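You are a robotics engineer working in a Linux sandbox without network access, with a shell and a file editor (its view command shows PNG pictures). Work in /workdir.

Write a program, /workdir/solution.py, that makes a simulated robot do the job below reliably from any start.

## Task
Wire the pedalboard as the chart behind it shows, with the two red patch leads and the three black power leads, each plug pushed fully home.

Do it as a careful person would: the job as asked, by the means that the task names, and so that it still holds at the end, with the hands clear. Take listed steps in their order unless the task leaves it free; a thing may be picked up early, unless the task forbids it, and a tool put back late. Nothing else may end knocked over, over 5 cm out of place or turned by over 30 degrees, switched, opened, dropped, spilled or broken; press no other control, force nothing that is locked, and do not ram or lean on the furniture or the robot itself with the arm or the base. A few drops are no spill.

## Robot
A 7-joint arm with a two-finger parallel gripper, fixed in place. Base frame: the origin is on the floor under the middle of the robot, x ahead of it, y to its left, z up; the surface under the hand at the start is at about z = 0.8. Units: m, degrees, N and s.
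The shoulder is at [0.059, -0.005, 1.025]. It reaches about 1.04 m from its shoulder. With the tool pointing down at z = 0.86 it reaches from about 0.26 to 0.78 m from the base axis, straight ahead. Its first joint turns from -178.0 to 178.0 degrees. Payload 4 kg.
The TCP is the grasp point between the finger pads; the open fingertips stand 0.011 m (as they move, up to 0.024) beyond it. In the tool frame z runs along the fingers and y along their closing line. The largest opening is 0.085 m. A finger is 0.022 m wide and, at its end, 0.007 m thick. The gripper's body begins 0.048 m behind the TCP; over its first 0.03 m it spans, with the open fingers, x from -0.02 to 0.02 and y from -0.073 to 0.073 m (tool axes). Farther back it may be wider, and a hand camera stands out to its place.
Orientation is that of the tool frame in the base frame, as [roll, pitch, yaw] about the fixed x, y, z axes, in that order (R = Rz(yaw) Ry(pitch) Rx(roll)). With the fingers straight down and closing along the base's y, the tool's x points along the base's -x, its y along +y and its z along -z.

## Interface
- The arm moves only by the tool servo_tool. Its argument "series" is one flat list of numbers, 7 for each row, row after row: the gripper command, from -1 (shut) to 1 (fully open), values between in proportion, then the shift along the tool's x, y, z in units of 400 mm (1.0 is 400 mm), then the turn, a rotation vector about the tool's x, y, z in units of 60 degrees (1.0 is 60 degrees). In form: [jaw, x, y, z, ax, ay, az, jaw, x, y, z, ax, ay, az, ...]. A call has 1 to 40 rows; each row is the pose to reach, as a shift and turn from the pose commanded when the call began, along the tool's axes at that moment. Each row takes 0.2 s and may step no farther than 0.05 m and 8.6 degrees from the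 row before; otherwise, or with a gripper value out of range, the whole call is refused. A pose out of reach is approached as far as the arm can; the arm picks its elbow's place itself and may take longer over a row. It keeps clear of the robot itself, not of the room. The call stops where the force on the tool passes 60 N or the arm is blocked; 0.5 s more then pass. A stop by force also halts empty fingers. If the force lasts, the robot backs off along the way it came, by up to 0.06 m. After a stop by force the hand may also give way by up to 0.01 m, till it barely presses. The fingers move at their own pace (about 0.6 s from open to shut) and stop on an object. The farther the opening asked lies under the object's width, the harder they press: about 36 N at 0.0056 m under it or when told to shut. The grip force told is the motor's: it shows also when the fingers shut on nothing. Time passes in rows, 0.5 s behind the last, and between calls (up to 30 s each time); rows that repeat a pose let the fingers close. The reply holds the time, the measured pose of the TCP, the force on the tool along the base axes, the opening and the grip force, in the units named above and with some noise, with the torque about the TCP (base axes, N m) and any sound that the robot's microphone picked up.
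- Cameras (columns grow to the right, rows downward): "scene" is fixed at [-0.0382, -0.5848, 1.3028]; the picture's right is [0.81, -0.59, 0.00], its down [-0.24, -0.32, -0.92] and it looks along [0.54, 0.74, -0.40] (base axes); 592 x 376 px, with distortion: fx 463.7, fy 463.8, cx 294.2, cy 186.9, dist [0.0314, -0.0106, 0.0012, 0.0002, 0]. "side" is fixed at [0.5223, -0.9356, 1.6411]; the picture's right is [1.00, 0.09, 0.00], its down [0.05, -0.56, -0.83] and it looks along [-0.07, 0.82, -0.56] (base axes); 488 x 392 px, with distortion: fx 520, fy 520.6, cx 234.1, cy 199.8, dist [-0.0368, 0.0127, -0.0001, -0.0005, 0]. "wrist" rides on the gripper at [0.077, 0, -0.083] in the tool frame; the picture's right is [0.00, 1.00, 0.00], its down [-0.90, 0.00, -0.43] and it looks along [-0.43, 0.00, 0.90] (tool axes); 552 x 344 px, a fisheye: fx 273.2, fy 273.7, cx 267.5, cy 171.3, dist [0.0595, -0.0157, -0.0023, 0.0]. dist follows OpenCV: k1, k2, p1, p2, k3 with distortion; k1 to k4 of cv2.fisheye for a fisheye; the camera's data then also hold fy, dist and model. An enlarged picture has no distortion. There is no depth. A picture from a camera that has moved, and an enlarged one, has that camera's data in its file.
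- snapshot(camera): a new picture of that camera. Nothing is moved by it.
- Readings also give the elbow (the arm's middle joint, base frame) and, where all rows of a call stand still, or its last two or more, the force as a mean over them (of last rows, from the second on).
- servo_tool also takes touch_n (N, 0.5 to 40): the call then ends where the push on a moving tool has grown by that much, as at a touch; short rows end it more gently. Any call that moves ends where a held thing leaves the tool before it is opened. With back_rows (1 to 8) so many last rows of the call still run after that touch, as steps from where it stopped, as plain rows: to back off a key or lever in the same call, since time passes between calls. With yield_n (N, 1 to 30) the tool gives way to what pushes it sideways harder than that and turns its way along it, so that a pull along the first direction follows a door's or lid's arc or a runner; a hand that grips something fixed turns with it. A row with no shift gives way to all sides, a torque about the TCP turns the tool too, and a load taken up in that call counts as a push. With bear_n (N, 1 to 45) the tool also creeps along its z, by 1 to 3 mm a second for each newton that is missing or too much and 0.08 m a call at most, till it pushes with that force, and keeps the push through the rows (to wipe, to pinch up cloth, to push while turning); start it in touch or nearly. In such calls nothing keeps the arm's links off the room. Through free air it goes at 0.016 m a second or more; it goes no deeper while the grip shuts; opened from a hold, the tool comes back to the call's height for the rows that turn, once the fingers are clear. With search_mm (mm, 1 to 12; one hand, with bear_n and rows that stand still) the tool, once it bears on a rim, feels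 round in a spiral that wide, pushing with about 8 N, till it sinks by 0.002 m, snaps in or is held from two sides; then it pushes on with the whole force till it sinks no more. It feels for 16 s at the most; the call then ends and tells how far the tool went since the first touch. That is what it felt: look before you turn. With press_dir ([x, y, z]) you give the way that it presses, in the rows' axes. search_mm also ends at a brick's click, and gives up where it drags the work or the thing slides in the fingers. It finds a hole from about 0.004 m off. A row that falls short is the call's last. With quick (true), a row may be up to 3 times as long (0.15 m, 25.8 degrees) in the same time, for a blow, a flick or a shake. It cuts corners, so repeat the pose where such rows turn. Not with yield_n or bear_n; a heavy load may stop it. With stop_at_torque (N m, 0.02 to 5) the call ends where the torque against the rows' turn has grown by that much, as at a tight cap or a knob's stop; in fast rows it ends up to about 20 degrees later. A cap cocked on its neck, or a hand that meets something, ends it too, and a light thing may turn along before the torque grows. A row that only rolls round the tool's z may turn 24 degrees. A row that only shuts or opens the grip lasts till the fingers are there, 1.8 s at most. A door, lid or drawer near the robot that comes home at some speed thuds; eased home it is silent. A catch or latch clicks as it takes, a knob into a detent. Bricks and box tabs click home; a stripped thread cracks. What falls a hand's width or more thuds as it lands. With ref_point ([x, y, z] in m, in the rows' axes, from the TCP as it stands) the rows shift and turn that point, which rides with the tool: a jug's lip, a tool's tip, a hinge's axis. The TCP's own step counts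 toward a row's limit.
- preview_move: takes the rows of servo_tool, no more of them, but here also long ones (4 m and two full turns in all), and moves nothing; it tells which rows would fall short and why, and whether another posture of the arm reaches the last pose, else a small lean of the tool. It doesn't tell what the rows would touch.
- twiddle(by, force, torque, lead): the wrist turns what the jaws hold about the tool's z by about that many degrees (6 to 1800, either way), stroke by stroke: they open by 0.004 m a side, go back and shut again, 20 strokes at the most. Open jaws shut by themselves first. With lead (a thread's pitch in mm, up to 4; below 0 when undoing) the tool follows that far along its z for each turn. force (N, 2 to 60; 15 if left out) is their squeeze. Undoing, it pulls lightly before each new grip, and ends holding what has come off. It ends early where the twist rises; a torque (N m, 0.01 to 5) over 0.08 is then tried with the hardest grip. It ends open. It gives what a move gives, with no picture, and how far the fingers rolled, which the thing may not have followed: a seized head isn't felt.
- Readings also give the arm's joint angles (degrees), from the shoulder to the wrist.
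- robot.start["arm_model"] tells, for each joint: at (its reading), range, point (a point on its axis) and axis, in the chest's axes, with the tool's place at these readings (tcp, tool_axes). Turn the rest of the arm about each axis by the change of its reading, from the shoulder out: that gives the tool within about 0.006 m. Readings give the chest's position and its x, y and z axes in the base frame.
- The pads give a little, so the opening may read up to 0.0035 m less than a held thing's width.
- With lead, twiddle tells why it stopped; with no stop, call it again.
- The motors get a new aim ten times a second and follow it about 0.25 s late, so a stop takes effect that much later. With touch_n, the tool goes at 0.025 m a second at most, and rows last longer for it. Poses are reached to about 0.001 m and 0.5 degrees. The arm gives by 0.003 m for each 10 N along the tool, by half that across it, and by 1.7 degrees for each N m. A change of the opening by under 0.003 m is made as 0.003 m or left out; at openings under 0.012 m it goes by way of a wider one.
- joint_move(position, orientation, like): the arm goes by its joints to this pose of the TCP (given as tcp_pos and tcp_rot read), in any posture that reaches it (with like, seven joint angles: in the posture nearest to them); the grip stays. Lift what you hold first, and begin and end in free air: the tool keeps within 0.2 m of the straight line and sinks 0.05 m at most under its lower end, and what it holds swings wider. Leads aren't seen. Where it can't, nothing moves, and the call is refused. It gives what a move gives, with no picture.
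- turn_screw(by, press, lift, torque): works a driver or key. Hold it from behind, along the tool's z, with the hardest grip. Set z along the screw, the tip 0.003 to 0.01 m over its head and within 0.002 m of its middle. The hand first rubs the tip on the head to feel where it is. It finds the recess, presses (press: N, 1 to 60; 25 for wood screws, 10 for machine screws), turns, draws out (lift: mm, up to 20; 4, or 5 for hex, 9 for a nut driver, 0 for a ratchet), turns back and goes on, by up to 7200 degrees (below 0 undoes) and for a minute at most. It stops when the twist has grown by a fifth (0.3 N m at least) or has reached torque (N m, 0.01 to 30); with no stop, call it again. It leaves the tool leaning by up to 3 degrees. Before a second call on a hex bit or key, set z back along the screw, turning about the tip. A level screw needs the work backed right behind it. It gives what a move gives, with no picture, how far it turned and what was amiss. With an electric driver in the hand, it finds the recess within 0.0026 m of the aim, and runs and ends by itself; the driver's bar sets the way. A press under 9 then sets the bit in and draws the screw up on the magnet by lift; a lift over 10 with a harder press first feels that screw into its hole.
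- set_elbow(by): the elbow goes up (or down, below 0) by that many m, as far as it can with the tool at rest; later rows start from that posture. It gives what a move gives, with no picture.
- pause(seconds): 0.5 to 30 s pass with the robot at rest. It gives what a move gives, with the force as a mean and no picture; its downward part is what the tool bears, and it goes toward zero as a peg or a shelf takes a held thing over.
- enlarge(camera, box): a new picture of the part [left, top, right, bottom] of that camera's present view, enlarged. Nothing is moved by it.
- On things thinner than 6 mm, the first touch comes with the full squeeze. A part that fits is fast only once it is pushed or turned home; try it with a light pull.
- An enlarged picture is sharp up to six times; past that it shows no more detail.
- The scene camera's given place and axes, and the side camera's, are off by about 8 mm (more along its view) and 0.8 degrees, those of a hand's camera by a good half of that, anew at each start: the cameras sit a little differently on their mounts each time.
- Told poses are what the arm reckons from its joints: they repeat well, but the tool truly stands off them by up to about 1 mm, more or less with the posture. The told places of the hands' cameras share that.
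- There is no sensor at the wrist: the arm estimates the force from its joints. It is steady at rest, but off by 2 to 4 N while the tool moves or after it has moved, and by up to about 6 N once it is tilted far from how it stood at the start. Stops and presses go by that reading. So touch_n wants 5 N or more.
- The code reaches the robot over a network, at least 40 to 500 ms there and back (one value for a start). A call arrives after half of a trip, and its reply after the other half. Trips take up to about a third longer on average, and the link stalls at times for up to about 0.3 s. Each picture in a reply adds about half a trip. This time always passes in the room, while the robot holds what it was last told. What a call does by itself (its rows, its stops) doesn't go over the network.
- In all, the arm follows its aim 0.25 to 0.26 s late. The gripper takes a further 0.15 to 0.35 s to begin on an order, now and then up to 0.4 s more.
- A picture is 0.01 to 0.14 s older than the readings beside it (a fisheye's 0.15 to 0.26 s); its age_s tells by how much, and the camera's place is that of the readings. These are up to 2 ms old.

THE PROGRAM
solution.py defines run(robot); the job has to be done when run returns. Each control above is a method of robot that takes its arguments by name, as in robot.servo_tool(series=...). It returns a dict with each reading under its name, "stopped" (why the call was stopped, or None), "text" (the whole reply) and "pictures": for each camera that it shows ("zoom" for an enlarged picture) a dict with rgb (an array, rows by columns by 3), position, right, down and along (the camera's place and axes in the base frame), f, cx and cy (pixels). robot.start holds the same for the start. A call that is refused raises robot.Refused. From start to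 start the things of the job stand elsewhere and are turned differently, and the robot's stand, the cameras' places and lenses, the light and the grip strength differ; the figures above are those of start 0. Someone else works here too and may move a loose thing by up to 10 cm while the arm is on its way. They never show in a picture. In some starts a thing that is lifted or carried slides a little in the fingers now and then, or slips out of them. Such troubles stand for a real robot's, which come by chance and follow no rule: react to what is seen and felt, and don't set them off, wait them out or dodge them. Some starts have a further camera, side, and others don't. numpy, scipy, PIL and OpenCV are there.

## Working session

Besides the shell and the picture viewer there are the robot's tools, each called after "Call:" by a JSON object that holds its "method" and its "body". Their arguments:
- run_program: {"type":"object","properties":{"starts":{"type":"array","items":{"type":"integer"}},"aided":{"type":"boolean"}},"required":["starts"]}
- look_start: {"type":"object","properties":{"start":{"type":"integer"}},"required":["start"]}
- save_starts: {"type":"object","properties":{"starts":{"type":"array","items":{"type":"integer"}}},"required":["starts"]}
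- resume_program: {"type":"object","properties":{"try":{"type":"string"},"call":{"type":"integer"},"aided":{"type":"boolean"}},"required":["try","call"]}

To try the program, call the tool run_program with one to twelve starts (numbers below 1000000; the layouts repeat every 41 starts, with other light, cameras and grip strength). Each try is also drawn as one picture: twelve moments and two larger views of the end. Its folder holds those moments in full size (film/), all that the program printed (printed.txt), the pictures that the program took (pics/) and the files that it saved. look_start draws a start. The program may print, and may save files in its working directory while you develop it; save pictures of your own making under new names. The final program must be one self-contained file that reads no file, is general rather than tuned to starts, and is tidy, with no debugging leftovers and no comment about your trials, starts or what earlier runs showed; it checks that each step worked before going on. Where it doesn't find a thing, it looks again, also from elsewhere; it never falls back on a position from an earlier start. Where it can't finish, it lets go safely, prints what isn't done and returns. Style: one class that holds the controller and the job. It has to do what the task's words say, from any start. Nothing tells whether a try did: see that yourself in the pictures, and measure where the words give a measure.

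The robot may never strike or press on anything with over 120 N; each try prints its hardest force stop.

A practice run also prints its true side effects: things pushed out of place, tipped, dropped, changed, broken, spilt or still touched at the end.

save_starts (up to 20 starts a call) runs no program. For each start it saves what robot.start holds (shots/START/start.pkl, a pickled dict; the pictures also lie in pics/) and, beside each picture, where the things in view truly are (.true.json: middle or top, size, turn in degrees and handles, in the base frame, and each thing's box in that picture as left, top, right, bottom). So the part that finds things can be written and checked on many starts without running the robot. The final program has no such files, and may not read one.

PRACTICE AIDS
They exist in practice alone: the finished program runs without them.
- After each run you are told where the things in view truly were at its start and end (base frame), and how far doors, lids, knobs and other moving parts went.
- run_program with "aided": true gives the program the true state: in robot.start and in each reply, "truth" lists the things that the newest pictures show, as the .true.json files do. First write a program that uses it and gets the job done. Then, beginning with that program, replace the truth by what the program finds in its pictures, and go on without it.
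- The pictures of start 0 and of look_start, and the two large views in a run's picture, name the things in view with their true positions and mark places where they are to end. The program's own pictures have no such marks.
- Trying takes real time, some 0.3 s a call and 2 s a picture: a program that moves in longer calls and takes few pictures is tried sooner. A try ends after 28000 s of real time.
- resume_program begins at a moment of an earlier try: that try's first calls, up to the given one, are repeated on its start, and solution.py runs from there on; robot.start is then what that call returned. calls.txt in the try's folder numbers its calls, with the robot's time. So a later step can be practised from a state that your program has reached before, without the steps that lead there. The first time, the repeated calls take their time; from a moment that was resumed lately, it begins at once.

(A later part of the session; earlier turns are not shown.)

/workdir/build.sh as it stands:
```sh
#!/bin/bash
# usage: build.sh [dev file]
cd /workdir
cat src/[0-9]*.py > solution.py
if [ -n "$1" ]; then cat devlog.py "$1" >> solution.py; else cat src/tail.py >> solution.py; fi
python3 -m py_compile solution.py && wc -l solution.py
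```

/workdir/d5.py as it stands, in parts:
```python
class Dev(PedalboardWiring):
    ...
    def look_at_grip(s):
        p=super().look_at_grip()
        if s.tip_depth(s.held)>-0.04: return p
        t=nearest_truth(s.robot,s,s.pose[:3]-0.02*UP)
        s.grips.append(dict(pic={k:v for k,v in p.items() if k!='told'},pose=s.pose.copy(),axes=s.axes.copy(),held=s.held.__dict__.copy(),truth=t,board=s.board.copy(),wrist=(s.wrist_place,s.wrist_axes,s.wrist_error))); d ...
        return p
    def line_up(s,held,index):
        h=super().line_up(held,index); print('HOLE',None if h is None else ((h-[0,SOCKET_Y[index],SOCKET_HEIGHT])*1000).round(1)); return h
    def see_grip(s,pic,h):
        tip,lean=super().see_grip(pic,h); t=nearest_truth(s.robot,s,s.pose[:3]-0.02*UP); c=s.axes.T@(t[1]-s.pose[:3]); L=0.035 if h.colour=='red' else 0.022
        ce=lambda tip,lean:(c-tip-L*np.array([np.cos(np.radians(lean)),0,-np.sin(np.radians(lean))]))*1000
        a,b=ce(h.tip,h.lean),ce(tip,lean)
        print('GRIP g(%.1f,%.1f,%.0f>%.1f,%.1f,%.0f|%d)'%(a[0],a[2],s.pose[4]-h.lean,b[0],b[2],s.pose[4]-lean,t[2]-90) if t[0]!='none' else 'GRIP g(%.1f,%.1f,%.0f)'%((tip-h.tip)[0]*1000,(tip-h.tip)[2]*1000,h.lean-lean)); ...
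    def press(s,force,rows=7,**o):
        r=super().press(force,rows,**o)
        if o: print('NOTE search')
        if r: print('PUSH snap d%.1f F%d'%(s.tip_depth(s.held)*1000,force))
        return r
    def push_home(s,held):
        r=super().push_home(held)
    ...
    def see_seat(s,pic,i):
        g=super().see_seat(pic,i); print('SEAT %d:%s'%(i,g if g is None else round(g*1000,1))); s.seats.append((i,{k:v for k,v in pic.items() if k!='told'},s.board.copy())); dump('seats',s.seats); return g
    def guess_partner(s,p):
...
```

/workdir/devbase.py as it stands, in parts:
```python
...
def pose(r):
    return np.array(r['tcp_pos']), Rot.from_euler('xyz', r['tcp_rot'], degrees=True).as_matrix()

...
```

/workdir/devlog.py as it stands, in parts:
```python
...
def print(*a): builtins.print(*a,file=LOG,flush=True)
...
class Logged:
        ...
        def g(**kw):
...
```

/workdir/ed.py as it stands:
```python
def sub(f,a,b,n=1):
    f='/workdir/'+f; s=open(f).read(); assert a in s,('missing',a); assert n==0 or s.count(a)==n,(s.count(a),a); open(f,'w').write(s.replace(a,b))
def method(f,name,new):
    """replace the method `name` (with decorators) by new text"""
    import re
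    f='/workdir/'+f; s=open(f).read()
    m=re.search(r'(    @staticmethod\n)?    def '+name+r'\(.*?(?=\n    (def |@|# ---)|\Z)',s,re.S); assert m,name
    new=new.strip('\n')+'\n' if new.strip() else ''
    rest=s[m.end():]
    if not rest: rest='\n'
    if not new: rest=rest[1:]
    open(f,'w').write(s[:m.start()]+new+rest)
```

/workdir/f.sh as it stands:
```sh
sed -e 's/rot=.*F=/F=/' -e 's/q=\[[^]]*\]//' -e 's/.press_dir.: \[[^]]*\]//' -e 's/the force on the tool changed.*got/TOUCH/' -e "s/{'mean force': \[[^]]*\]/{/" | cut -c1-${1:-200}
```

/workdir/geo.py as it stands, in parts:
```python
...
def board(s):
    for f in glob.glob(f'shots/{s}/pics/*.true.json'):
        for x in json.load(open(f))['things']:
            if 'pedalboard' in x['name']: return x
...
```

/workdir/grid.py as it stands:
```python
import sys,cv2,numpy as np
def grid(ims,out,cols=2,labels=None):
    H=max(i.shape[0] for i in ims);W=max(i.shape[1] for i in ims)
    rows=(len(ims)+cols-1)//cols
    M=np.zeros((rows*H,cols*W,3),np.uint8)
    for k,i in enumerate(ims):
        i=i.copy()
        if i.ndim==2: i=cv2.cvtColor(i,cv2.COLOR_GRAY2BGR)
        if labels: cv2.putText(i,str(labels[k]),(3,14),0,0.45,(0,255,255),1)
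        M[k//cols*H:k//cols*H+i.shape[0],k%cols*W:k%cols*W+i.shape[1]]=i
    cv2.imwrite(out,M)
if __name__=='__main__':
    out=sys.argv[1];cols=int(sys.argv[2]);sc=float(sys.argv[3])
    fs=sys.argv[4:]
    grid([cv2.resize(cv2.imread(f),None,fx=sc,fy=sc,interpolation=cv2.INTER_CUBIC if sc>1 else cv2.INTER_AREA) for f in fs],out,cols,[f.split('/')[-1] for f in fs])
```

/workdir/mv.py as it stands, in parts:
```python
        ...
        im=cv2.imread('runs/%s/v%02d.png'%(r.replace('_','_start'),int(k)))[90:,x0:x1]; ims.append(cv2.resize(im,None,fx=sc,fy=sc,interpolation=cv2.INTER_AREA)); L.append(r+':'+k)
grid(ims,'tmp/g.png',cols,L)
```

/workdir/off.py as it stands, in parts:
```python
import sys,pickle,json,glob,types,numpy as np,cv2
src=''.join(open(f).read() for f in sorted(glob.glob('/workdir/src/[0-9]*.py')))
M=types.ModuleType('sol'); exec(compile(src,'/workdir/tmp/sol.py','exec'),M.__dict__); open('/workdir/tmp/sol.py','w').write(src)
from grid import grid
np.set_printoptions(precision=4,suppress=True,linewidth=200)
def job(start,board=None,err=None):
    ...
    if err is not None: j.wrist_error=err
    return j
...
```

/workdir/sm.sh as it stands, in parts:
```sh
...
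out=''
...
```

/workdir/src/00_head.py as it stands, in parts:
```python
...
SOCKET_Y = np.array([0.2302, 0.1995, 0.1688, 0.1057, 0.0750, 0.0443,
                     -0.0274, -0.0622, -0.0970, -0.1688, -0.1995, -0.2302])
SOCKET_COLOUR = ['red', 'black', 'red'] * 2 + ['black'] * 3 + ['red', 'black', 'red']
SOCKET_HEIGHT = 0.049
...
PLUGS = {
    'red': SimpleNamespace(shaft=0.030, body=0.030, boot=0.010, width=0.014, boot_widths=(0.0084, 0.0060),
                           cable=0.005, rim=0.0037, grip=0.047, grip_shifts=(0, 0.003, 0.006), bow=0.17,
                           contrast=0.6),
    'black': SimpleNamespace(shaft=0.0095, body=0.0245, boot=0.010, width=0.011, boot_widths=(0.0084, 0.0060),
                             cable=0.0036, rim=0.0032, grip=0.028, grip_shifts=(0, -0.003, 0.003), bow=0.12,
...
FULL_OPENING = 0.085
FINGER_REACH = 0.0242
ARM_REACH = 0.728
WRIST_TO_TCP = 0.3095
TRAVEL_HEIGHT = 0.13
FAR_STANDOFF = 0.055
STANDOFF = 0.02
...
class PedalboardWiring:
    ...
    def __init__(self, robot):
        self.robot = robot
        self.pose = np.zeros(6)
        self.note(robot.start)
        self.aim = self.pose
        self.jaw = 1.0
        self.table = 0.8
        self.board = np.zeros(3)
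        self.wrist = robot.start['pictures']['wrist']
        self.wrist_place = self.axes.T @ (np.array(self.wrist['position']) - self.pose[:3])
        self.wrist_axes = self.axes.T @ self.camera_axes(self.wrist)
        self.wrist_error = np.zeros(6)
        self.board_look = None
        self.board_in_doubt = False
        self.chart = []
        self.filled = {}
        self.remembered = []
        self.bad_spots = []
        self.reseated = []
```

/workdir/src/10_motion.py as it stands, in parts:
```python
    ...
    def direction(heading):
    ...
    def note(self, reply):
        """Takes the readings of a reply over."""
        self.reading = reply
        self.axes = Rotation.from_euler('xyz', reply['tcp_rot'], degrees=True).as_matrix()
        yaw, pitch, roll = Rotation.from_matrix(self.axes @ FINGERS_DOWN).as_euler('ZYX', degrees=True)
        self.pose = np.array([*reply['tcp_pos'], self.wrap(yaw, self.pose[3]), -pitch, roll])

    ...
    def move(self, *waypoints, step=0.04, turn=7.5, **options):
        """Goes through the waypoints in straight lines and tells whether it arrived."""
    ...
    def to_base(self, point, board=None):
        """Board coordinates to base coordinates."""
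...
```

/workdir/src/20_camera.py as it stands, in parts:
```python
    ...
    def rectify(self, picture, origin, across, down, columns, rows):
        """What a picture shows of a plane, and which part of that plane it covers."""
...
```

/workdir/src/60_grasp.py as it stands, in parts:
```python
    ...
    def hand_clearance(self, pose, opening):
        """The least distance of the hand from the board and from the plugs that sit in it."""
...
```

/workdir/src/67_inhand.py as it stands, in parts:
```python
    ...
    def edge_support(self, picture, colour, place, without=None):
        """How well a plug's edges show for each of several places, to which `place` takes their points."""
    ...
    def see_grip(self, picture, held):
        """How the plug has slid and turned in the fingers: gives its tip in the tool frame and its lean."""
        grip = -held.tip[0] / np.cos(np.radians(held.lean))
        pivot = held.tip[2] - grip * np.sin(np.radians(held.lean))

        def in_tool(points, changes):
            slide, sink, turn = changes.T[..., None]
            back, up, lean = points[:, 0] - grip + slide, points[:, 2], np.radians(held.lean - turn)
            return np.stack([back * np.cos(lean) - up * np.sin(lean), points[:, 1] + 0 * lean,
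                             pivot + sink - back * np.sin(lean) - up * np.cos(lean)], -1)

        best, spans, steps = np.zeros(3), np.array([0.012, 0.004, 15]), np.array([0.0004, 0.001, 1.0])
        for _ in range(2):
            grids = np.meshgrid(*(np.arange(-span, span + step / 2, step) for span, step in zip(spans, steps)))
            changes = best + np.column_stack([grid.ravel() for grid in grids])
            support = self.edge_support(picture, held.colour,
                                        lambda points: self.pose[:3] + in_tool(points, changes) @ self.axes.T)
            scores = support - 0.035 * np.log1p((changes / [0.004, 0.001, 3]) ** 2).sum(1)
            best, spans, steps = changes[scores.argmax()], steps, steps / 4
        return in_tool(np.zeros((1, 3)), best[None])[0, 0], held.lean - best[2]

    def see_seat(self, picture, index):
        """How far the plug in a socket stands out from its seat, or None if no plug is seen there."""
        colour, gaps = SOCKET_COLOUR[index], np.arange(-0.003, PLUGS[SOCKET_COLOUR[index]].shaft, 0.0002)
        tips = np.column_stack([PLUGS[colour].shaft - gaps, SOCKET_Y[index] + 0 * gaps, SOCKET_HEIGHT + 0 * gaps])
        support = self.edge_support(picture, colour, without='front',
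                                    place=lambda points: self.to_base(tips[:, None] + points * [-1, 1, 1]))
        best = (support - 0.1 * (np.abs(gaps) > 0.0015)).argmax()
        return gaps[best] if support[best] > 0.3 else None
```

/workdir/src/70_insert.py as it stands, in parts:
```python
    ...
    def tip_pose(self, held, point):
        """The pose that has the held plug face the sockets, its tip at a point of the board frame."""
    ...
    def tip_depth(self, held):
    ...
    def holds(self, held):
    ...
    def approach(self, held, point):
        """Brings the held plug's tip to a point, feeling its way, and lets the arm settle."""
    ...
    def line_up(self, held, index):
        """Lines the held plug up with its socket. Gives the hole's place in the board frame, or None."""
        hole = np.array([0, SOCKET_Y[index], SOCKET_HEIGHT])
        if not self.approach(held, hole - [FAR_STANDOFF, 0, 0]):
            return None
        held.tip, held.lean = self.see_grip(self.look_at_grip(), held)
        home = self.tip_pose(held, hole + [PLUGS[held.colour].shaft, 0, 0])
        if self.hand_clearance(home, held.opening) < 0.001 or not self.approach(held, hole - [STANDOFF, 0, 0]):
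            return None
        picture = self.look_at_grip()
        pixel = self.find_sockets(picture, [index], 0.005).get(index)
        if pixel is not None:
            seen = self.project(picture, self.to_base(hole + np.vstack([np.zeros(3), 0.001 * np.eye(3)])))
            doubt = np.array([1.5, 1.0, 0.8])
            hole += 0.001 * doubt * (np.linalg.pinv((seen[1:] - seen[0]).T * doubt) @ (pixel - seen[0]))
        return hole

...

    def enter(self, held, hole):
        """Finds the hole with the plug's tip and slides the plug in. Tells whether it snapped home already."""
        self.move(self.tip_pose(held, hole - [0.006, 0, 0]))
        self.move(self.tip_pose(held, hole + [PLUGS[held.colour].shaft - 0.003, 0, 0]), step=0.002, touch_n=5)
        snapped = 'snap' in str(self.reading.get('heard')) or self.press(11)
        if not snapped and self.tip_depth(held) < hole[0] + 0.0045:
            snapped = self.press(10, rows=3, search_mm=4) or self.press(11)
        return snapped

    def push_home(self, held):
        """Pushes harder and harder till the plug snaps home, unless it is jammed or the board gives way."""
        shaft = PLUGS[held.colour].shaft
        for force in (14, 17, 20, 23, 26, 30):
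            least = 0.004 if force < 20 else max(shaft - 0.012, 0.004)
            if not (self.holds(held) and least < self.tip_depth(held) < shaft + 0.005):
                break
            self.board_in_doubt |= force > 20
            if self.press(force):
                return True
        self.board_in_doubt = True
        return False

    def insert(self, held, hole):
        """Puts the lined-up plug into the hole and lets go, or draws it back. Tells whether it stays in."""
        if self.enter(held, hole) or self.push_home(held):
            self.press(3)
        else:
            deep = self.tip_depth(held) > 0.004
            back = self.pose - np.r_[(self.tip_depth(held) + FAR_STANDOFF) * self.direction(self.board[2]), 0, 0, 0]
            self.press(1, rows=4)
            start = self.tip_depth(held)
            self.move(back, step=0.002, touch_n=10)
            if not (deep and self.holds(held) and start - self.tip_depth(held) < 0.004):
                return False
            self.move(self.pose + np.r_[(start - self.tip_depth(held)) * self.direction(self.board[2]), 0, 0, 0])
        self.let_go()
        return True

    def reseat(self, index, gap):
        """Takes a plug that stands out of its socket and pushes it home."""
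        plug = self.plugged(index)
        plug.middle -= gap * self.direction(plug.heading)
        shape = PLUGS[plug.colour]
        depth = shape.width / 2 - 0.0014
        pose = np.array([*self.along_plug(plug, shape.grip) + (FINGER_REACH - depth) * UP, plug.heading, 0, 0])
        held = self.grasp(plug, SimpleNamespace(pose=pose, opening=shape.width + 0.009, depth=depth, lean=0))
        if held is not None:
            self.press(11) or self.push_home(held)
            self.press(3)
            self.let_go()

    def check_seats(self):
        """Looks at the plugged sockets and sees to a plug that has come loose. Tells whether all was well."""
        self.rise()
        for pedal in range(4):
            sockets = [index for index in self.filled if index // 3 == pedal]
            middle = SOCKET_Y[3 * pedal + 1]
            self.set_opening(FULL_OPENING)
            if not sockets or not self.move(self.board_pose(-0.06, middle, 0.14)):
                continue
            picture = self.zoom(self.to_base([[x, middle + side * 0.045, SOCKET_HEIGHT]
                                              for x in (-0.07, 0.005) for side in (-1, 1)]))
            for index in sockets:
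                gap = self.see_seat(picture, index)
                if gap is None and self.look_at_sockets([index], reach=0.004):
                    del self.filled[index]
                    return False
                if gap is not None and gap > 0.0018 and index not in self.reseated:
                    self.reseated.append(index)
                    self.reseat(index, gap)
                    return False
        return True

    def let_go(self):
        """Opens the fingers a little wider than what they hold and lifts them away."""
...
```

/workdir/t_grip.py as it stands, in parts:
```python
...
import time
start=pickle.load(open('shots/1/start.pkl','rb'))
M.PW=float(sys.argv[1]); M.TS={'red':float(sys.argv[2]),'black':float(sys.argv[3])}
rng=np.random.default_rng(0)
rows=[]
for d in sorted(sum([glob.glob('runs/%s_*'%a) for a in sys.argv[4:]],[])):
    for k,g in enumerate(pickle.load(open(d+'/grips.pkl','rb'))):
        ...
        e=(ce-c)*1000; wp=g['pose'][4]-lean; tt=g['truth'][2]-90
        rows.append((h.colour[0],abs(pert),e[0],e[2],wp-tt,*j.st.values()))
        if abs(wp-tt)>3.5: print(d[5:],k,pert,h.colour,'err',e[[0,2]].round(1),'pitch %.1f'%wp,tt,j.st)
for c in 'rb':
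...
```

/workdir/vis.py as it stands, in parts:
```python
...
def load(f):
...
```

```bash
cd /workdir && ./sm.sh 021
```

```text
== 021_start11
1 r [-.08 .17] -79>3 .28 c0.0 g(0.5,-0.0,-0>0.1,-0.3,-0|0) d29.0 F17 guess [-.18 .22]
2 r [-.13 .31] 46>2 c1.3 SPOT [-.09 .31] 56 SHIFT .02 c0.25 [-.16 .27]
3 r [-.09 .30] 60>2 c0.0 g(0.4,0.5,-0>-1.0,0.3,0|2) d37.0 F26 moved [1.8 3.9 -1.3] located [-0.1 -0.2 0.4]
4 b [-.12 .00] 77>7 c0.0 g(0.1,-0.1,0>-0.6,-0.3,1|0) d9.9 F11
5 b [-.16 .02] 72>4 c0.0 g(0.6,0.0,0>-0.2,-0.2,0|0) d9.6 F11
6 r [-.09 -.14] 96>5 -.13 c0.2 g(-0.1,0.4,-0>-0.4,0.2,0|0) d29.2 F17
7 r [-.16 -.12] -79>9 c0.0 g(0.5,0.0,-0>-0.2,-0.1,0|0) d31.1 F17
8 b [-.14 -.14] 97>10 c0.0 g(0.1,0.2,-0>-0.4,-0.1,-0|0) d9.9 F14
9 b [-0.2 -.11] 90>8 c0.0 g(-0.5,-0.3,-0>-0.7,-0.2,0|0) d10.0 F14 moved [2.4 -0.6 0.8] located [-2.4 0.9 -0.8]
10 b [-.14 .21] -85>1 c0.0 g(0.4,-0.4,0>-0.2,-0.4,0|0) d17.6 F17 moved [2.8 2.3 -0.7] located [-0.4 1.2 -0.2]
11 b [-.22 .12] -102>6 c0.9 SPOT [-.19 .06] -84 SHIFT .02 c0.20 [-.21 .16]
12 b [-.18 .06] -86>6 c0.0 g(0.1,-0.0,0>-0.7,-0.0,0|1) d9.7 F14 2:-0.4 1:-0.6 3:1.4 4:0.0 5:0.8 7:-0.2 8:-0.4 6:-0.8 9:-0.2 10:-0.6
DONE 10 415
== 021_start17
1 r [-.04 -.00] 72>9 .01 c0.4 NOGRASP SPOT [-.08 -.07] 72 SHIFT .02 c0.20 [-.06 -.04]
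2 r [-.06 -.06] 58>9 .01 c0.0 g(0.8,0.1,0>0.4,-0.1,0|0) d30.6 F17 guess [-.21 .18]
3 r [-.13 -.01] 49>5 c1.4 SPOT [-.19 0.] 85 SHIFT .01 c0.10 [-.15 -.04]
4 r [-.18 -.00] 89>5 c0.0 g(0.9,-0.1,-0>0.6,-0.3,0|0) d30.7 F17
5 b [-.15 .15] 109>7 c0.0 g(0.8,-0.5,-0>0.6,-0.7,0|0) d9.7 F17
6 b [-.19 .12] 112>4 c0.0 g(0.4,0.1,-0>0.1,0.1,0|0) d10.1 F17
7 r [-.09 .13] -83>3 .28 c0.1 g(1.1,0.5,-0>0.5,0.0,0|0) d30.5 F17
8 r [-.10 .27] 46>2 c1.1 SPOT [-.15 .28] 71 SHIFT .04 c0.35 [-.14 .21]
9 r [-.15 .28] 82>2 c0.0 g(1.2,-0.2,-0>0.5,-0.4,-0|0) d29.8 F14
10 b [-.06 .21] -88>1 c0.0 g(0.5,-0.1,-0>-0.2,-0.1,-0|0) d9.7 F14 guess [-.08 .12]
11 b [-.08 .12] -32>6 c1.4 SPOT [-.16 .06] -68 SHIFT .01 c0.15 [-.11 .14]
12 b [-.13 .06] -43>6 c0.1 g(1.0,1.3,-0>-0.4,1.0,-0|1) d8.2 F14
13 b [-.19 -.19] 103>10 c2.4 SPOT [-.18 -.15] 103 SHIFT .01 c0.10 [-.18 -.22]
14 b [-.17 -.15] 104>10 c0.0 g(0.4,-0.2,-0>-0.1,-0.2,0|0) d9.5 F17
15 b [-.23 -.13] 104>8 c0.6 g(0.0,0.2,-0>-0.4,0.2,-0|0) d9.7 F17 2:-0.2 1:-0.8 5:-0.4 4:-0.6 3:-0.6 7:-1.0 6:0.6 8:-0.6 9:-0.2 10:-0.6
DONE 10 454
== 021_start2
1 r [-.07 .04] -99>3 .28 c0.1 g(1.4,-0.0,-0>0.1,-0.0,-0|0) d28.3 F20
2 r [-.12 .24] 44>2 c1.8 SPOT [-.18 .28] 84 SHIFT .02 c0.20 [-.16 .20]
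3 r [-.17 .28] 88>2 c0.0 g(2.1,0.3,0>-0.3,0.5,0|0)
4 r [-.17 .28] 89>2 c0.0 g(1.8,0.0,0>-0.3,0.3,0|0) 3:1.4
5 r [-.17 .28] 88>2 c0.0 g(2.2,-0.2,0>-0.0,0.0,-0|0)
6 r [-.17 .27] 88>2 c0.0 g(2.1,-0.2,0>-0.0,-0.2,0|0)
7 r [-.17 .27] 88>2 c0.0 g(2.4,0.3,0>-0.2,0.6,0|0)
8 r [-.17 .27] 88>2 c0.0 g(1.9,0.3,-0>-0.1,0.5,-0|0) 3:1.4
9 r [-.17 .27] 88>2 c0.0 g(1.1,0.7,-0>-1.3,0.9,-0|0) d29.1 F20
10 r [-.08 -.09] 79>5 -.13 c0.2 g(2.0,0.3,-0>-0.5,0.9,2|2)
11 r [-.08 -.09] 68>5 -.13 c0.1 g(1.8,0.0,-0>-1.1,0.5,1|2)
12 r [-.07 -.09] 43>5 -.13 c0.2 g(1.3,0.1,0>-0.6,0.5,1|1) 2:0.8 3:1.4
13 r [-.07 -0.1] 35>5 -.13 c0.2 g(1.0,0.5,-0>-0.7,1.1,1|2) d29.4 F23 located [0.1 -0.1 -0.] guess [0.1 -.41]
14 r [-.10 -.12] -62>9 c1.0 SPOT [-.14 -.15] -68 SHIFT .06 c0.55 [-.15 -.04] guess [0.1 -0.4]
15 r [-.14 -.14] -73>9 c0.0 g(1.3,-0.4,-0>0.0,-0.2,-0|-1) d29.9 F20 guess [0.1 -.41]
16 b [-.13 .09] 120>7 c0.1 g(5.3,0.1,-0>-0.0,-0.2,-0|0) d9.7 F11
17 b [-.17 .09] 107>4 c0.0 g(2.1,0.1,-0>0.0,-0.5,-1|0) d9.4 F14
18 b [-.11 .22] -112>1 c0.0 g(0.8,-0.1,-0>-0.1,-0.4,-1|0) d9.4 F11
19 b [-.21 .12] -97>6 c0.1 g(0.9,0.1,-0>-0.7,0.1,-0|0) search d8.9 F14
20 b [-.12 -.08] 140>10 c2.5 SPOT [-.09 -.07] 140 SHIFT .02 c0.21 [-.09 -.11]
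21 b [-.12 -.07] 138>10 c0.0 g(2.6,0.0,-0>-0.4,0.5,0|0) d9.6 F14
22 b [-.17 -.23] -152>8 c0.0 g(2.0,-0.1,-0>-0.5,-0.1,-0|0) d9.3 F14 2:0.6 1:None 3:1.4 5:0.0 4:-0.4 7:-0.6 6:None 8:-0.8 9:-0.4 10:None
DONE 10 668
== 021_start23
1 r [-.05 .02] 56>9 .01 c0.2 g(0.1,-0.7,-0>-1.4,0.2,2|3) d29.1 F17
2 r [-.13 .00] 68>5 c0.3 g(0.1,0.1,0>-1.1,0.5,1|2) d29.2 F17
3 r [-.09 .17] -99>3 .28 c0.0 g(1.7,-0.7,-0>-0.8,0.1,1|1)
4 r [-.07 .17] -41>3 .28 c0.2 g(1.4,-0.9,-0>-1.0,-0.0,2|4)
5 b [-.17 .01] 116>7 c0.0 g(-1.0,-0.9,-0>-1.4,0.1,-0|1) d9.3 F11
6 b [-.22 -.00] 114>4 c0.0 g(-0.6,-1.0,-0>-0.7,-0.1,1|2) d9.2 F17
7 r [-.07 .17] -31>3 .28 c0.1 g(1.3,-0.1,0>-0.6,0.1,-0|0) d29.8 F17
8 r [-.17 .18] 96>2 c0.0 g(-0.2,-0.1,-0>-0.7,0.0,-1|0) d29.6 F17
9 b [-.14 -.16] 103>10 c0.0 g(-0.1,0.1,-0>-2.2,1.8,-1|0) search d6.4 F10
10 b [-.21 -.12] 94>8 c0.0 g(-0.6,-1.8,-0>0.1,-1.0,4|5) d10.1 F14
11 b [-.12 .25] -95>1 c0.0 g(1.7,0.1,-0>0.5,-0.5,-1|0) d10.6 F11
12 b [-.26 .17] -123>6 c2.0 SPOT [-.19 .31] 83 SHIFT .03 c0.50 [-.22 .22]
13 b [-.22 .30] 106>6 c0.1 g(-1.6,0.1,0>-3.6,3.5,-2|1) search FAIL d2.7 located [0.1 -0.1 0.]
14 b [-.22 0.3] 90>6 c0.0 g(-2.5,-0.3,-0>-0.6,-0.6,0|0) d9.5 F14 2:0.0 1:-0.4 5:0.0 4:-0.2 3:-0.2 7:-0.4 8:0.0 6:-1.0 9:0.0 10:1.0
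DONE 10 465
```

```bash
cd /workdir && for s in 3 10; do awk "/^STEP $s /,/^STEP $((s+1)) /" runs/021_start11/log.txt | awk '/^HOLE/{n++} n>=1' | grep -E "bear|touch" | ./f.sh 120; done
cat > t_seat.py <<'E'
from off import *
start=pickle.load(open('shots/1/start.pkl','rb'))
ims=[]
for d in sys.argv[1:]:
    for i,pic,b in pickle.load(open('runs/'+d+'/seats.pkl','rb'))[-10:]:
        j=job(start,b); res=0.0002
        im,_=j.rectify(pic,j.to_base([-0.055,M.SOCKET_Y[i]-0.011,0.049]),j.direction(b[2]+90)*res,j.direction(b[2])*res,110,300)
        im=(255*(im/255.)**0.55).astype(np.uint8).copy(); g=j.see_seat(pic,i)
        cv2.putText(im,'%d:%s'%(i,g if g is None else round(g*1000,1)),(2,14),0,0.5,(0,255,0),1); ims.append(im[:,:,::-1])
grid(ims,'tmp/g.png',10)
E
python3 t_seat.py 021_start2 021_start11
```

```text
  #103 t236.2 servo18 {'touch_n': 5} b=[-0.034   0.1694  0.0673] F=[0.1, 0.8, 0.3] op=0.0141  stopped in row 11: TOUCH"}
  #104 t238.4 servo7 {'bear_n': 11, } b=[-0.0281  0.1693  0.0673] F=[-5.5, -7.8, 2.8] op=0.0141   {}
  #105 t240.5 servo7 {'bear_n': 14, } b=[-0.0278  0.1693  0.0674] F=[-7.9, -12.0, 3.8] op=0.0141   {}
  #106 t242.6 servo7 {'bear_n': 17, } b=[-0.0265  0.1694  0.0674] F=[-8.8, -15.0, 5.0] op=0.0141   {}
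  #107 t244.8 servo7 {'bear_n': 20, } b=[-0.0252  0.1692  0.0676] F=[-9.7, -16.9, 4.7] op=0.0141   {}
  #108 t246.9 servo7 {'bear_n': 23, } b=[-0.0191  0.1695  0.0673] F=[-10.9, -15.5, 3.6] op=0.0137   {}
  #109 t249.1 servo7 {'bear_n': 26, } b=[-0.0076  0.1704  0.0672] F=[-11.3, -16.2, 3.3] op=0.0141   {, 'heard': 'snap'}
  #110 t251.2 servo7 {'bear_n': 3, } b=[-0.0078  0.1704  0.0671] F=[-3.7, -3.2, 1.8] op=0.0141   {}
  #340 t730.1 servo8 {'touch_n': 5} b=[-0.0238  0.2     0.0691] F=[0.3, -0.8, 0.9] op=0.0107  stopped in row 8: TOUCH"}
  #341 t732.2 servo7 {'bear_n': 11, } b=[-0.0224  0.2002  0.069 ] F=[-4.3, -9.8, 2.7] op=0.0107   {}
  #342 t734.4 servo7 {'bear_n': 14, } b=[-0.0203  0.1999  0.0695] F=[-5.2, -11.6, 1.4] op=0.0107   {}
  #343 t736.5 servo7 {'bear_n': 17, } b=[-0.0096  0.201   0.0689] F=[-8.0, -12.6, 3.5] op=0.0107   {, 'heard': 'snap'}
  #344 t738.6 servo7 {'bear_n': 3, } b=[-0.01    0.2008  0.0685] F=[-2.4, -2.9, -0.4] op=0.0107   {}
```

View /workdir/tmp/g.png

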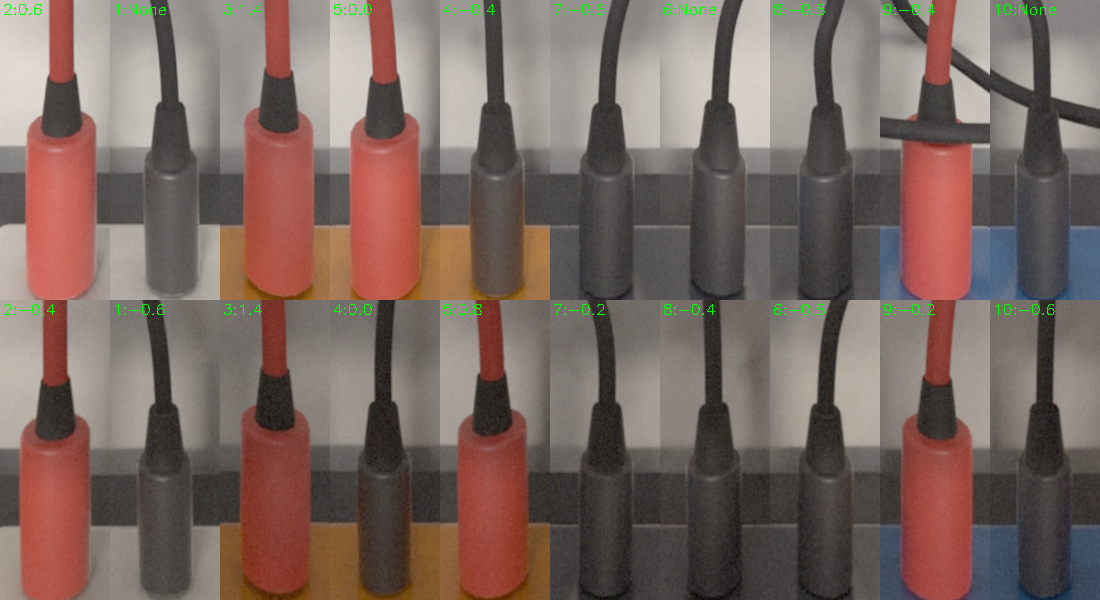

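```bash
cd /workdir && for s in 1 13; do awk "/^STEP $s /,/^STEP $((s+1)) /" runs/021_start2/log.txt | awk '/^HOLE/{n++} n>=1' | grep -E "bear|touch" | ./f.sh 120; done; grep -m3 -n "" runs/021_start2/calls.txt | tail -1; wc -l runs/021_start2/calls.txt
```

```text
  #51 t121.3 servo18 {'touch_n': 5} b=[-0.0432  0.1063  0.0671] F=[-0.1, -0.9, 0.0] op=0.0137  stopped in row 7: TOUCH"}
  #52 t123.4 servo7 {'bear_n': 11, } b=[-0.029   0.1065  0.0676] F=[-3.2, -5.0, 4.1] op=0.0137   {}
  #53 t125.4 servo7 {'bear_n': 14, } b=[-0.0263  0.1064  0.0677] F=[-8.1, -9.9, 5.6] op=0.0137   {}
  #54 t127.5 servo7 {'bear_n': 17, } b=[-0.0259  0.1065  0.0677] F=[-11.1, -13.7, 6.2] op=0.014   {}
  #55 t129.5 servo7 {'bear_n': 20, } b=[-0.0172  0.1066  0.0678] F=[-8.6, -11.5, 4.8] op=0.014   {, 'heard': 'snap'}
  #56 t131.5 servo7 {'bear_n': 3, } b=[-0.0174  0.1066  0.0674] F=[-1.7, -3.8, 2.6] op=0.014   {}
  #378 t899.8 servo18 {'touch_n': 5} b=[-0.0376  0.0442  0.0683] F=[1.5, -1.2, 2.3] op=0.0137  stopped in row 8: TOUCH"}
  #379 t901.9 servo7 {'bear_n': 11, } b=[-0.0277  0.044   0.0682] F=[-4.4, -6.3, 5.1] op=0.0137   {}
  #380 t903.9 servo7 {'bear_n': 14, } b=[-0.0265  0.044   0.0685] F=[-8.5, -11.0, 7.2] op=0.0137   {}
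  #381 t905.9 servo7 {'bear_n': 17, } b=[-0.0256  0.044   0.0687] F=[-11.1, -13.2, 7.6] op=0.0137   {}
  #382 t908.0 servo7 {'bear_n': 20, } b=[-0.018   0.044   0.0687] F=[-9.7, -12.4, 6.1] op=0.0137   {}
  #383 t910.0 servo7 {'bear_n': 23, } b=[-0.0154  0.044   0.0686] F=[-14.7, -17.8, 7.2] op=0.0137   {, 'heard': 'snap'}
  #384 t912.0 servo7 {'bear_n': 3, } b=[-0.0156  0.044   0.0682] F=[-1.2, -2.9, 3.6] op=0.0137   {}
3:3 13.6 s snapshot
668 runs/021_start2/calls.txt
```

```bash
cd /workdir && cat > solution.py <<'E'
import numpy as np
from scipy.spatial.transform import Rotation as Rot
def run(robot):
    s=robot.start; A=Rot.from_euler('xyz',s['tcp_rot'],degrees=True).as_matrix(); p0=np.array(s['tcp_pos']); S={'r':s}
    def go(rows,**k):
        r=robot.servo_tool(series=[float(v) for row in rows for v in [-1,*np.array(row[:3])/0.4,*np.array(row[3:])/60]],**k); S['r']=r
        return -(A.T@(r['tcp_pos']-p0))[0]*1000,(A.T@r['force']).round(0),r.get('heard')
    Z=[0]*6
    def back():
        go([Z]*4,bear_n=2,press_dir=[-1,0,0])
        for _ in range(6):
            d=-(A.T@(S['r']['tcp_pos']-p0))[0]
            if d<-0.002: break
            go([[0.001*k,0,0,0,0,0] for k in range(1,5)])
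    def trial(name,dz,twist):
        go([[0,0,dz,0,0,0]]*2); out=[]
        rows=[[0,0,0,twist*a,0,0] for a in(1,0,-1,0,1,0)]
        for F in (11,13,15,16.5,18,19.5,21,23,25):
            d,f,h=go(rows,bear_n=F,press_dir=[-1,0,0],ref_point=[0,0,0.0186]); out.append('%s:%.1f'%(F,d))
            if d>3: break
        print(name,' '.join(out),f,h); back(); go([[0,0,-dz,0,0,0]]*2)
    back()
    trial('plain',0,0); trial('up',-0.001,0); trial('down',0.0015,0); trial('twist',0,6); trial('plain',0,0)
E
```

```text
(no output)
```

Call:
{"method": "resume_program", "body": {"try": "021_start2", "call": 380}}

```text
start 2: the program ran to its end; ended at 994 s after 59 calls; force stops 0; side effects: patch lead a is still touched; picture: runs/022_start2/film.png
truly, at the start (base frame, m): red patch lead middle [0.332, 0.443, 0.803]; patch plug middle [0.382, 0.335, 0.807], turned 136.0 degrees; patch plug middle [0.42, 0.363, 0.807], turned -154.0 degrees; red patch lead middle [0.547, 0.169, 0.806]; patch plug middle [0.46, 0.251, 0.807], turned -39.0 degrees; patch plug middle [0.499, 0.278, 0.807], turned 36.0 degrees; black power lead middle [0.156, 0.542, 0.802]; power plug middle [0.171, 0.431, 0.805], turned -170.0 degrees; power plug middle [0.216, 0.448, 0.805], turned 42.0 degrees; black power lead middle [0.372, 0.25, 0.802]; power plug middle [0.286, 0.291, 0.805], turned -111.0 degrees; power plug middle [0.298, 0.338, 0.805], turned 88.0 degrees; black power lead middle [0.547, 0.147, 0.802]; power plug middle [0.435, 0.144, 0.805], turned -117.0 degrees; power plug middle [0.445, 0.191, 0.806], turned 101.0 degrees; pedalboard middle [0.504, 0.409, 0.845], turned -45.0 degrees
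truly, at the end (base frame, m): red patch lead middle [0.28, 0.379, 0.827]; patch plug middle [0.382, 0.437, 0.849], turned -125.0 degrees; patch plug middle [0.338, 0.483, 0.849], turned 137.0 degrees; red patch lead middle [0.35, 0.262, 0.818]; patch plug middle [0.416, 0.383, 0.849], turned -40.0 degrees; patch plug middle [0.483, 0.196, 0.808], turned 109.0 degrees; black power lead middle [0.155, 0.542, 0.802]; power plug middle [0.171, 0.431, 0.805], turned 179.0 degrees; power plug middle [0.216, 0.448, 0.806], turned 50.0 degrees; black power lead middle [0.372, 0.25, 0.802]; power plug middle [0.286, 0.292, 0.806], turned -114.0 degrees; power plug middle [0.298, 0.338, 0.806], turned 153.0 degrees; black power lead middle [0.561, 0.196, 0.802]; power plug middle [0.5, 0.089, 0.806], turned -59.0 degrees; power plug middle [0.437, 0.202, 0.806], turned -84.0 degrees; pedalboard middle [0.504, 0.409, 0.845], turned -45.0 degrees
plain 11:-1.1 13:-0.5 15:0.4 16.5:0.6 18:2.1 19.5:9.6 [14. -2. -7.] snap
up 11:-0.7 13:-0.1 15:0.2 16.5:2.6 18:7.8 [14. -2. -5.] None
down 11:-0.8 13:0.1 15:0.4 16.5:2.8 18:5.2 [16. -2. -6.] None
twist 11:-0.9 13:1.1 15:4.5 [13. -1. -6.] None
plain 11:-0.6 13:0.2 15:1.5 16.5:4.9 [15. -2. -5.] None
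```

```bash
cd /workdir && python3 - <<'E'
from ed import *
f='src/70_insert.py'
method(f,'press','''
    def press(self, held, force, rows=7, twist=0.0, **options):
        """Pushes toward the board with a force, twisting the plug to and fro so that it doesn't bind."""
        rolls = twist * np.sin(np.pi / 2 * np.arange(1, rows + 1)) * (np.arange(rows) < rows - 1)
        way = self.axes.T @ self.direction(self.board[2])
        series = [value for roll in rolls for value in (self.jaw, 0, 0, 0, *(way * roll / 60))]
        self.note(self.robot.servo_tool(series=[float(value) for value in series], bear_n=force,
                                        press_dir=way.tolist(), ref_point=held.tip.tolist(), **options))
        self.aim = self.pose
''')
method(f,'enter','''
    def enter(self, held, hole):
        """Finds the hole with the plug's tip and slides the plug in as far as it goes lightly."""
        self.move(self.tip_pose(held, hole - [0.006, 0, 0]))
        self.move(self.tip_pose(held, hole + [PLUGS[held.colour].shaft - 0.003, 0, 0]), step=0.002, touch_n=5)
        self.press(held, 10)
        if not self.snapped and self.tip_depth(held) < hole[0] + 0.004:
            self.press(held, 10, rows=3, search_mm=4)
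            self.press(held, 10)
''')
method(f,'push_home','''
    def push_home(self, held):
        """Pushes harder and harder till the plug snaps home, unless it is jammed or the board gives way."""
        shaft, force = PLUGS[held.colour].shaft, 10
        while not self.snapped:
            force += 3
            least = 0.003 if force < 20 else max(shaft - 0.014, 0.003)
            if force > 31 or not (self.holds(held) and least < self.tip_depth(held) < shaft + 0.01):
                self.board_in_doubt = True
                return False
            self.press(held, force, twist=6)
        # The snap comes a little short of the seat.
        self.press(held, force + 2, rows=3)
        self.board_in_doubt |= self.tip_depth(held) > shaft + 0.0025
        return True
''')
method(f,'insert','''
    def insert(self, held, hole):
        """Puts the lined-up plug into the hole and lets go, or draws it back. Tells whether it stays in."""
        self.snapped = False
        self.enter(held, hole)
        home = self.push_home(held)
        self.press(held, 2, rows=5)
        if not home:
            depth, ahead = self.tip_depth(held), np.r_[self.direction(self.board[2]), 0, 0, 0]
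            start = self.pose
            self.move(start - (depth + FAR_STANDOFF) * ahead, step=0.002, touch_n=10)
            if depth < 0.004 or not self.holds(held) or self.tip_depth(held) < depth - 0.004:
                return False
            self.move(start)
        self.let_go()
        return True
''')
sub(f,"""            self.press(11) or self.push_home(held)
            self.press(3)
""","""            self.snapped = gap < 0.002
            self.push_home(held)
            self.press(held, 2, rows=5)
""")
sub(f,"""        home = self.tip_pose(held, hole + [PLUGS[held.colour].shaft, 0, 0])
        if self.hand_clearance(home, held.opening) < 0.001 or not self.approach(held, hole - [STANDOFF, 0, 0]):
""","""        free_length = -held.tip[0] - FINGER_WIDTH / 2
        if free_length < PLUGS[held.colour].shaft + 0.001 or not self.approach(held, hole - [STANDOFF, 0, 0]):
""")
sub(f,"index not in self.reseated","self.reseated.count(index) < 2")
f='src/00_head.py'
sub(f,"FINGER_REACH = 0.0242\n","FINGER_REACH = 0.0242\nFINGER_WIDTH = 0.022\n")
sub(f,"grip=0.047, grip_shifts=(0, 0.003, 0.006)","grip=0.049, grip_shifts=(0, -0.002, 0.004)")
sub(f,"        self.note(robot.start)\n","        self.snapped = False\n        self.note(robot.start)\n")
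sub('src/10_motion.py',"        self.reading = reply\n","        self.reading = reply\n        self.snapped |= 'snap' in str(reply.get('heard'))\n")
f='src/67_inhand.py'
sub(f,"scores = support - 0.035 * np.log1p((changes / [0.004, 0.001, 3]) ** 2).sum(1)","scores = support - PW * np.log1p((changes / [0.004, 0.001, 3]) ** 2).sum(1) - (changes[:, 1] / SW) ** 2")
method(f,'see_seat','''
    def see_seat(self, picture, index):
        """How far the plug in a socket stands out from its seat, or None if no plug is seen there."""
        colour = SOCKET_COLOUR[index]
        gaps, asides = (grid.ravel() for grid in np.meshgrid(np.arange(-0.003, PLUGS[colour].shaft, 0.0002),
                                                             np.linspace(-0.002, 0.002, 11)))
        tips = np.column_stack([PLUGS[colour].shaft - gaps, SOCKET_Y[index] + asides, SOCKET_HEIGHT + 0 * gaps])
        support = self.edge_support(picture, colour, without='front',
                                    place=lambda points: self.to_base(tips[:, None] + points * [-1, 1, 1]))
        best = (support - 0.03 * np.log1p((gaps / 0.002) ** 2)).argmax()
        self.sup = support[best], asides[best], support[np.abs(gaps - gaps[best]) > 0.002].max()
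        return gaps[best] if support[best] > 0.3 else None
''')
f='d5.py'
sub(f,"""    def press(s,force,rows=7,**o):
        r=super().press(force,rows,**o)
        if o: print('NOTE search')
        if r: print('PUSH snap d%.1f F%d'%(s.tip_depth(s.held)*1000,force))
        return r
""","""    def press(s,held,force,rows=7,twist=0,**o):
        b=s.snapped; super().press(held,force,rows,twist,**o)
        if o: print('NOTE search')
        if s.snapped and not b: print('PUSH F%d d%.1f'%(force,s.tip_depth(held)*1000))
        if b and force>2 and rows==3: print('PUSH >%.1f'%(s.tip_depth(held)*1000))
    def reseat(s,i,gap):
        print('NOTE RESEAT',i); super().reseat(i,gap)
""")
sub('t_grip.py',"M.TS={'red':float(sys.argv[2]),'black':float(sys.argv[3])}","M.SW=float(sys.argv[2])")
sub('t_grip.py',"sys.argv[4:]","sys.argv[3:]")
sub('t_grip.py',",*j.st.values()","")
sub('t_grip.py',"if abs(wp-tt)>3.5:","if abs(abs(wp)-abs(tt))>3.5 or abs(e[2])>2.5:")
sub('t_grip.py',",tt,j.st)",",tt)")
E
python3 t_grip.py 0.035 1 021;python3 t_grip.py 0.035 0.007 021;python3 t_grip.py 0.02 0.005 021; cat > t_seat2.py <<'E'
from off import *
start=pickle.load(open('shots/1/start.pkl','rb'))
for d in sorted(glob.glob('runs/%s_*'%sys.argv[1])):
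    o=''
    for i,pic,b in pickle.load(open(d+'/seats.pkl','rb'))[-10:]:
        j=job(start,b); g=j.see_seat(pic,i); o+=' %d:%s(%.2f/%.2f)'%(i,g if g is None else round(g*1000,1),j.sup[0],j.sup[2])
    print(o.replace('0.','.'))
E
python3 t_seat2.py 021
```

```text
021_start2 16 1 black err [ 3.4 -3.4] pitch -3.0 0
021_start23 4 1 black err [ 4.5 -3.5] pitch -2.6 1
021_start23 5 1 black err [ 3.6 -3. ] pitch -1.1 2
021_start23 8 1 black err [ 3.5 -3.2] pitch -2.3 0
021_start23 11 0 black err [ 3.6 -3.5] pitch -1.6 1
021_start23 11 1 black err [ 3.3 -3.3] pitch -1.8 1
021_start23 11 -1 black err [ 2.7 -2.7] pitch -0.8 1
r 0 27 med [ 0.33 -0.14 -0.05] mad [0.51 0.44 0.44] max [1.4 1.1 1.8] 0
r 1 54 med [ 0.34 -0.14  0.  ] mad [0.65 0.73 0.81] max [2.5 2.2 2.9] 0
b 0 25 med [ 0.4   0.13 -0.25] mad [0.4  0.33 0.59] max [3.6 3.5 2.6] 0
b 1 50 med [ 0.57 -0.06 -0.58] mad [0.69 0.94 1.22] max [4.5 3.5 3.6] 2
0.09273052215576172
r 0 27 med [ 0.28 -0.06 -0.  ] mad [0.56 0.4  0.37] max [1.2 1.1 1.8] 0
r 1 54 med [0.22 0.02 0.15] mad [0.69 0.66 0.74] max [2.1 1.4 3.1] 1
b 0 25 med [ 0.22  0.11 -0.2 ] mad [0.33 0.28 0.59] max [0.9 1.  1.2] 0
b 1 50 med [ 0.48  0.1  -0.52] mad [0.7  0.73 0.92] max [1.9 1.5 2. ] 0
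0.08102536201477051
r 0 27 med [ 0.28 -0.06 -0.05] mad [0.56 0.41 0.44] max [1.2 1.1 1.8] 0
r 1 54 med [0.25 0.01 0.15] mad [0.66 0.7  0.59] max [2.1 1.4 3.1] 1
b 0 25 med [ 0.26  0.1  -0.2 ] mad [0.33 0.27 0.67] max [0.9 1.3 1.2] 0
b 1 50 med [ 0.44  0.1  -0.4 ] mad [0.6  0.66 0.7 ] max [1.8 1.5 1.8] 0
0.07857775688171387
 2:-.4(.74/.17) 1:-.6(.67/.21) 3:1.6(.76/.13) 4:.0(.71/.26) 5:.6(.72/.15) 7:-.2(.67/.17) 8:-.6(.78/.22) 6:-.8(.71/.27) 9:-.2(.74/.16) 10:-.6(.70/.20)
 2:-.2(.78/.16) 1:-.8(.70/.13) 5:-.4(.79/.15) 4:-.6(.72/.17) 3:-.6(.80/.13) 7:-1.0(.79/.23) 6:.6(.76/.22) 8:-.6(.81/.19) 9:-.4(.78/.15) 10:-.6(.71/.20)
 2:.2(.77/.18) 1:-.2(.69/.19) 3:1.2(.77/.14) 5:.0(.76/.19) 4:-.4(.68/.14) 7:-.6(.75/.25) 6:.0(.68/.23) 8:-.8(.78/.26) 9:-.4(.36/.19) 10:None(.25/.26)
 2:.0(.73/.19) 1:-.4(.72/.21) 5:.0(.71/.14) 4:-.2(.64/.18) 3:-.2(.74/.12) 7:-.4(.75/.27) 8:.0(.76/.37) 6:-1.0(.73/.23) 9:.0(.78/.14) 10:1.0(.69/.28)
```

```bash
cd /workdir && python3 - <<'E'
from ed import *
f='src/67_inhand.py'
sub(f,"scores = support - PW * np.log1p((changes / [0.004, 0.001, 3]) ** 2).sum(1) - (changes[:, 1] / SW) ** 2","scores = (support - 0.02 * np.log1p((changes / [0.004, 0.001, 3]) ** 2).sum(1)\n                      - (changes[:, 1] / 0.005) ** 2)")
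sub(f,"        self.sup = support[best], asides[best], support[np.abs(gaps - gaps[best]) > 0.002].max()\n","")
sub(f,"support[best] > 0.3 else","support[best] > 0.45 else")
sub('src/70_insert.py',"gap > 0.0018","gap > 0.0015")
sub('d5.py',"if s.tip_depth(s.held)>-0.04: return p","if s.tip_depth(s.held)>-0.04: return p")
E
sed -i "s/ and 'GRIP'//" sm.sh; python3 - <<'E'
from ed import *
sub('d5.py',"""print('GRIP g(%.1f,%.1f,%.0f>%.1f,%.1f,%.0f|%d)'%(a[0],a[2],s.pose[4]-h.lean,b[0],b[2],s.pose[4]-lean,t[2]-90) if t[0]!='none' else 'GRIP g(%.1f,%.1f,%.0f)'%((tip-h.tip)[0]*1000,(tip-h.tip)[2]*1000,h.lean-lean)); return tip,lean""","""d=(tip-h.tip)*1000
        if abs(d[0])>3 or abs(d[2])>2 or abs(h.lean-lean)>2.5: print('GRIP g(%.1f,%.1f,%.0f)'%(d[0],d[2],h.lean-lean))
        if t[0]!='none' and (abs(b[0])>1.5 or abs(b[2])>1.5 or abs(abs(s.pose[4]-lean)-abs(t[2]-90))>2.5): print('GRIP ERR(%.1f,%.1f,%.0f|%d)'%(b[0],b[2],s.pose[4]-lean,t[2]-90))
        return tip,lean""")
sub('d5.py',"print('SEAT %d:%s'%(i,g if g is None else round(g*1000,1)));","(g is None or g>0.0005) and print('SEAT %d:%s'%(i,g if g is None else round(g*1000,1)));")
sub('d5.py',"h=super().line_up(held,index); print(","h=super().line_up(held,index); h is None and print('NOTE nolineup'); print(")
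E
./build.sh d5.py
```

```text
1577 solution.py
```

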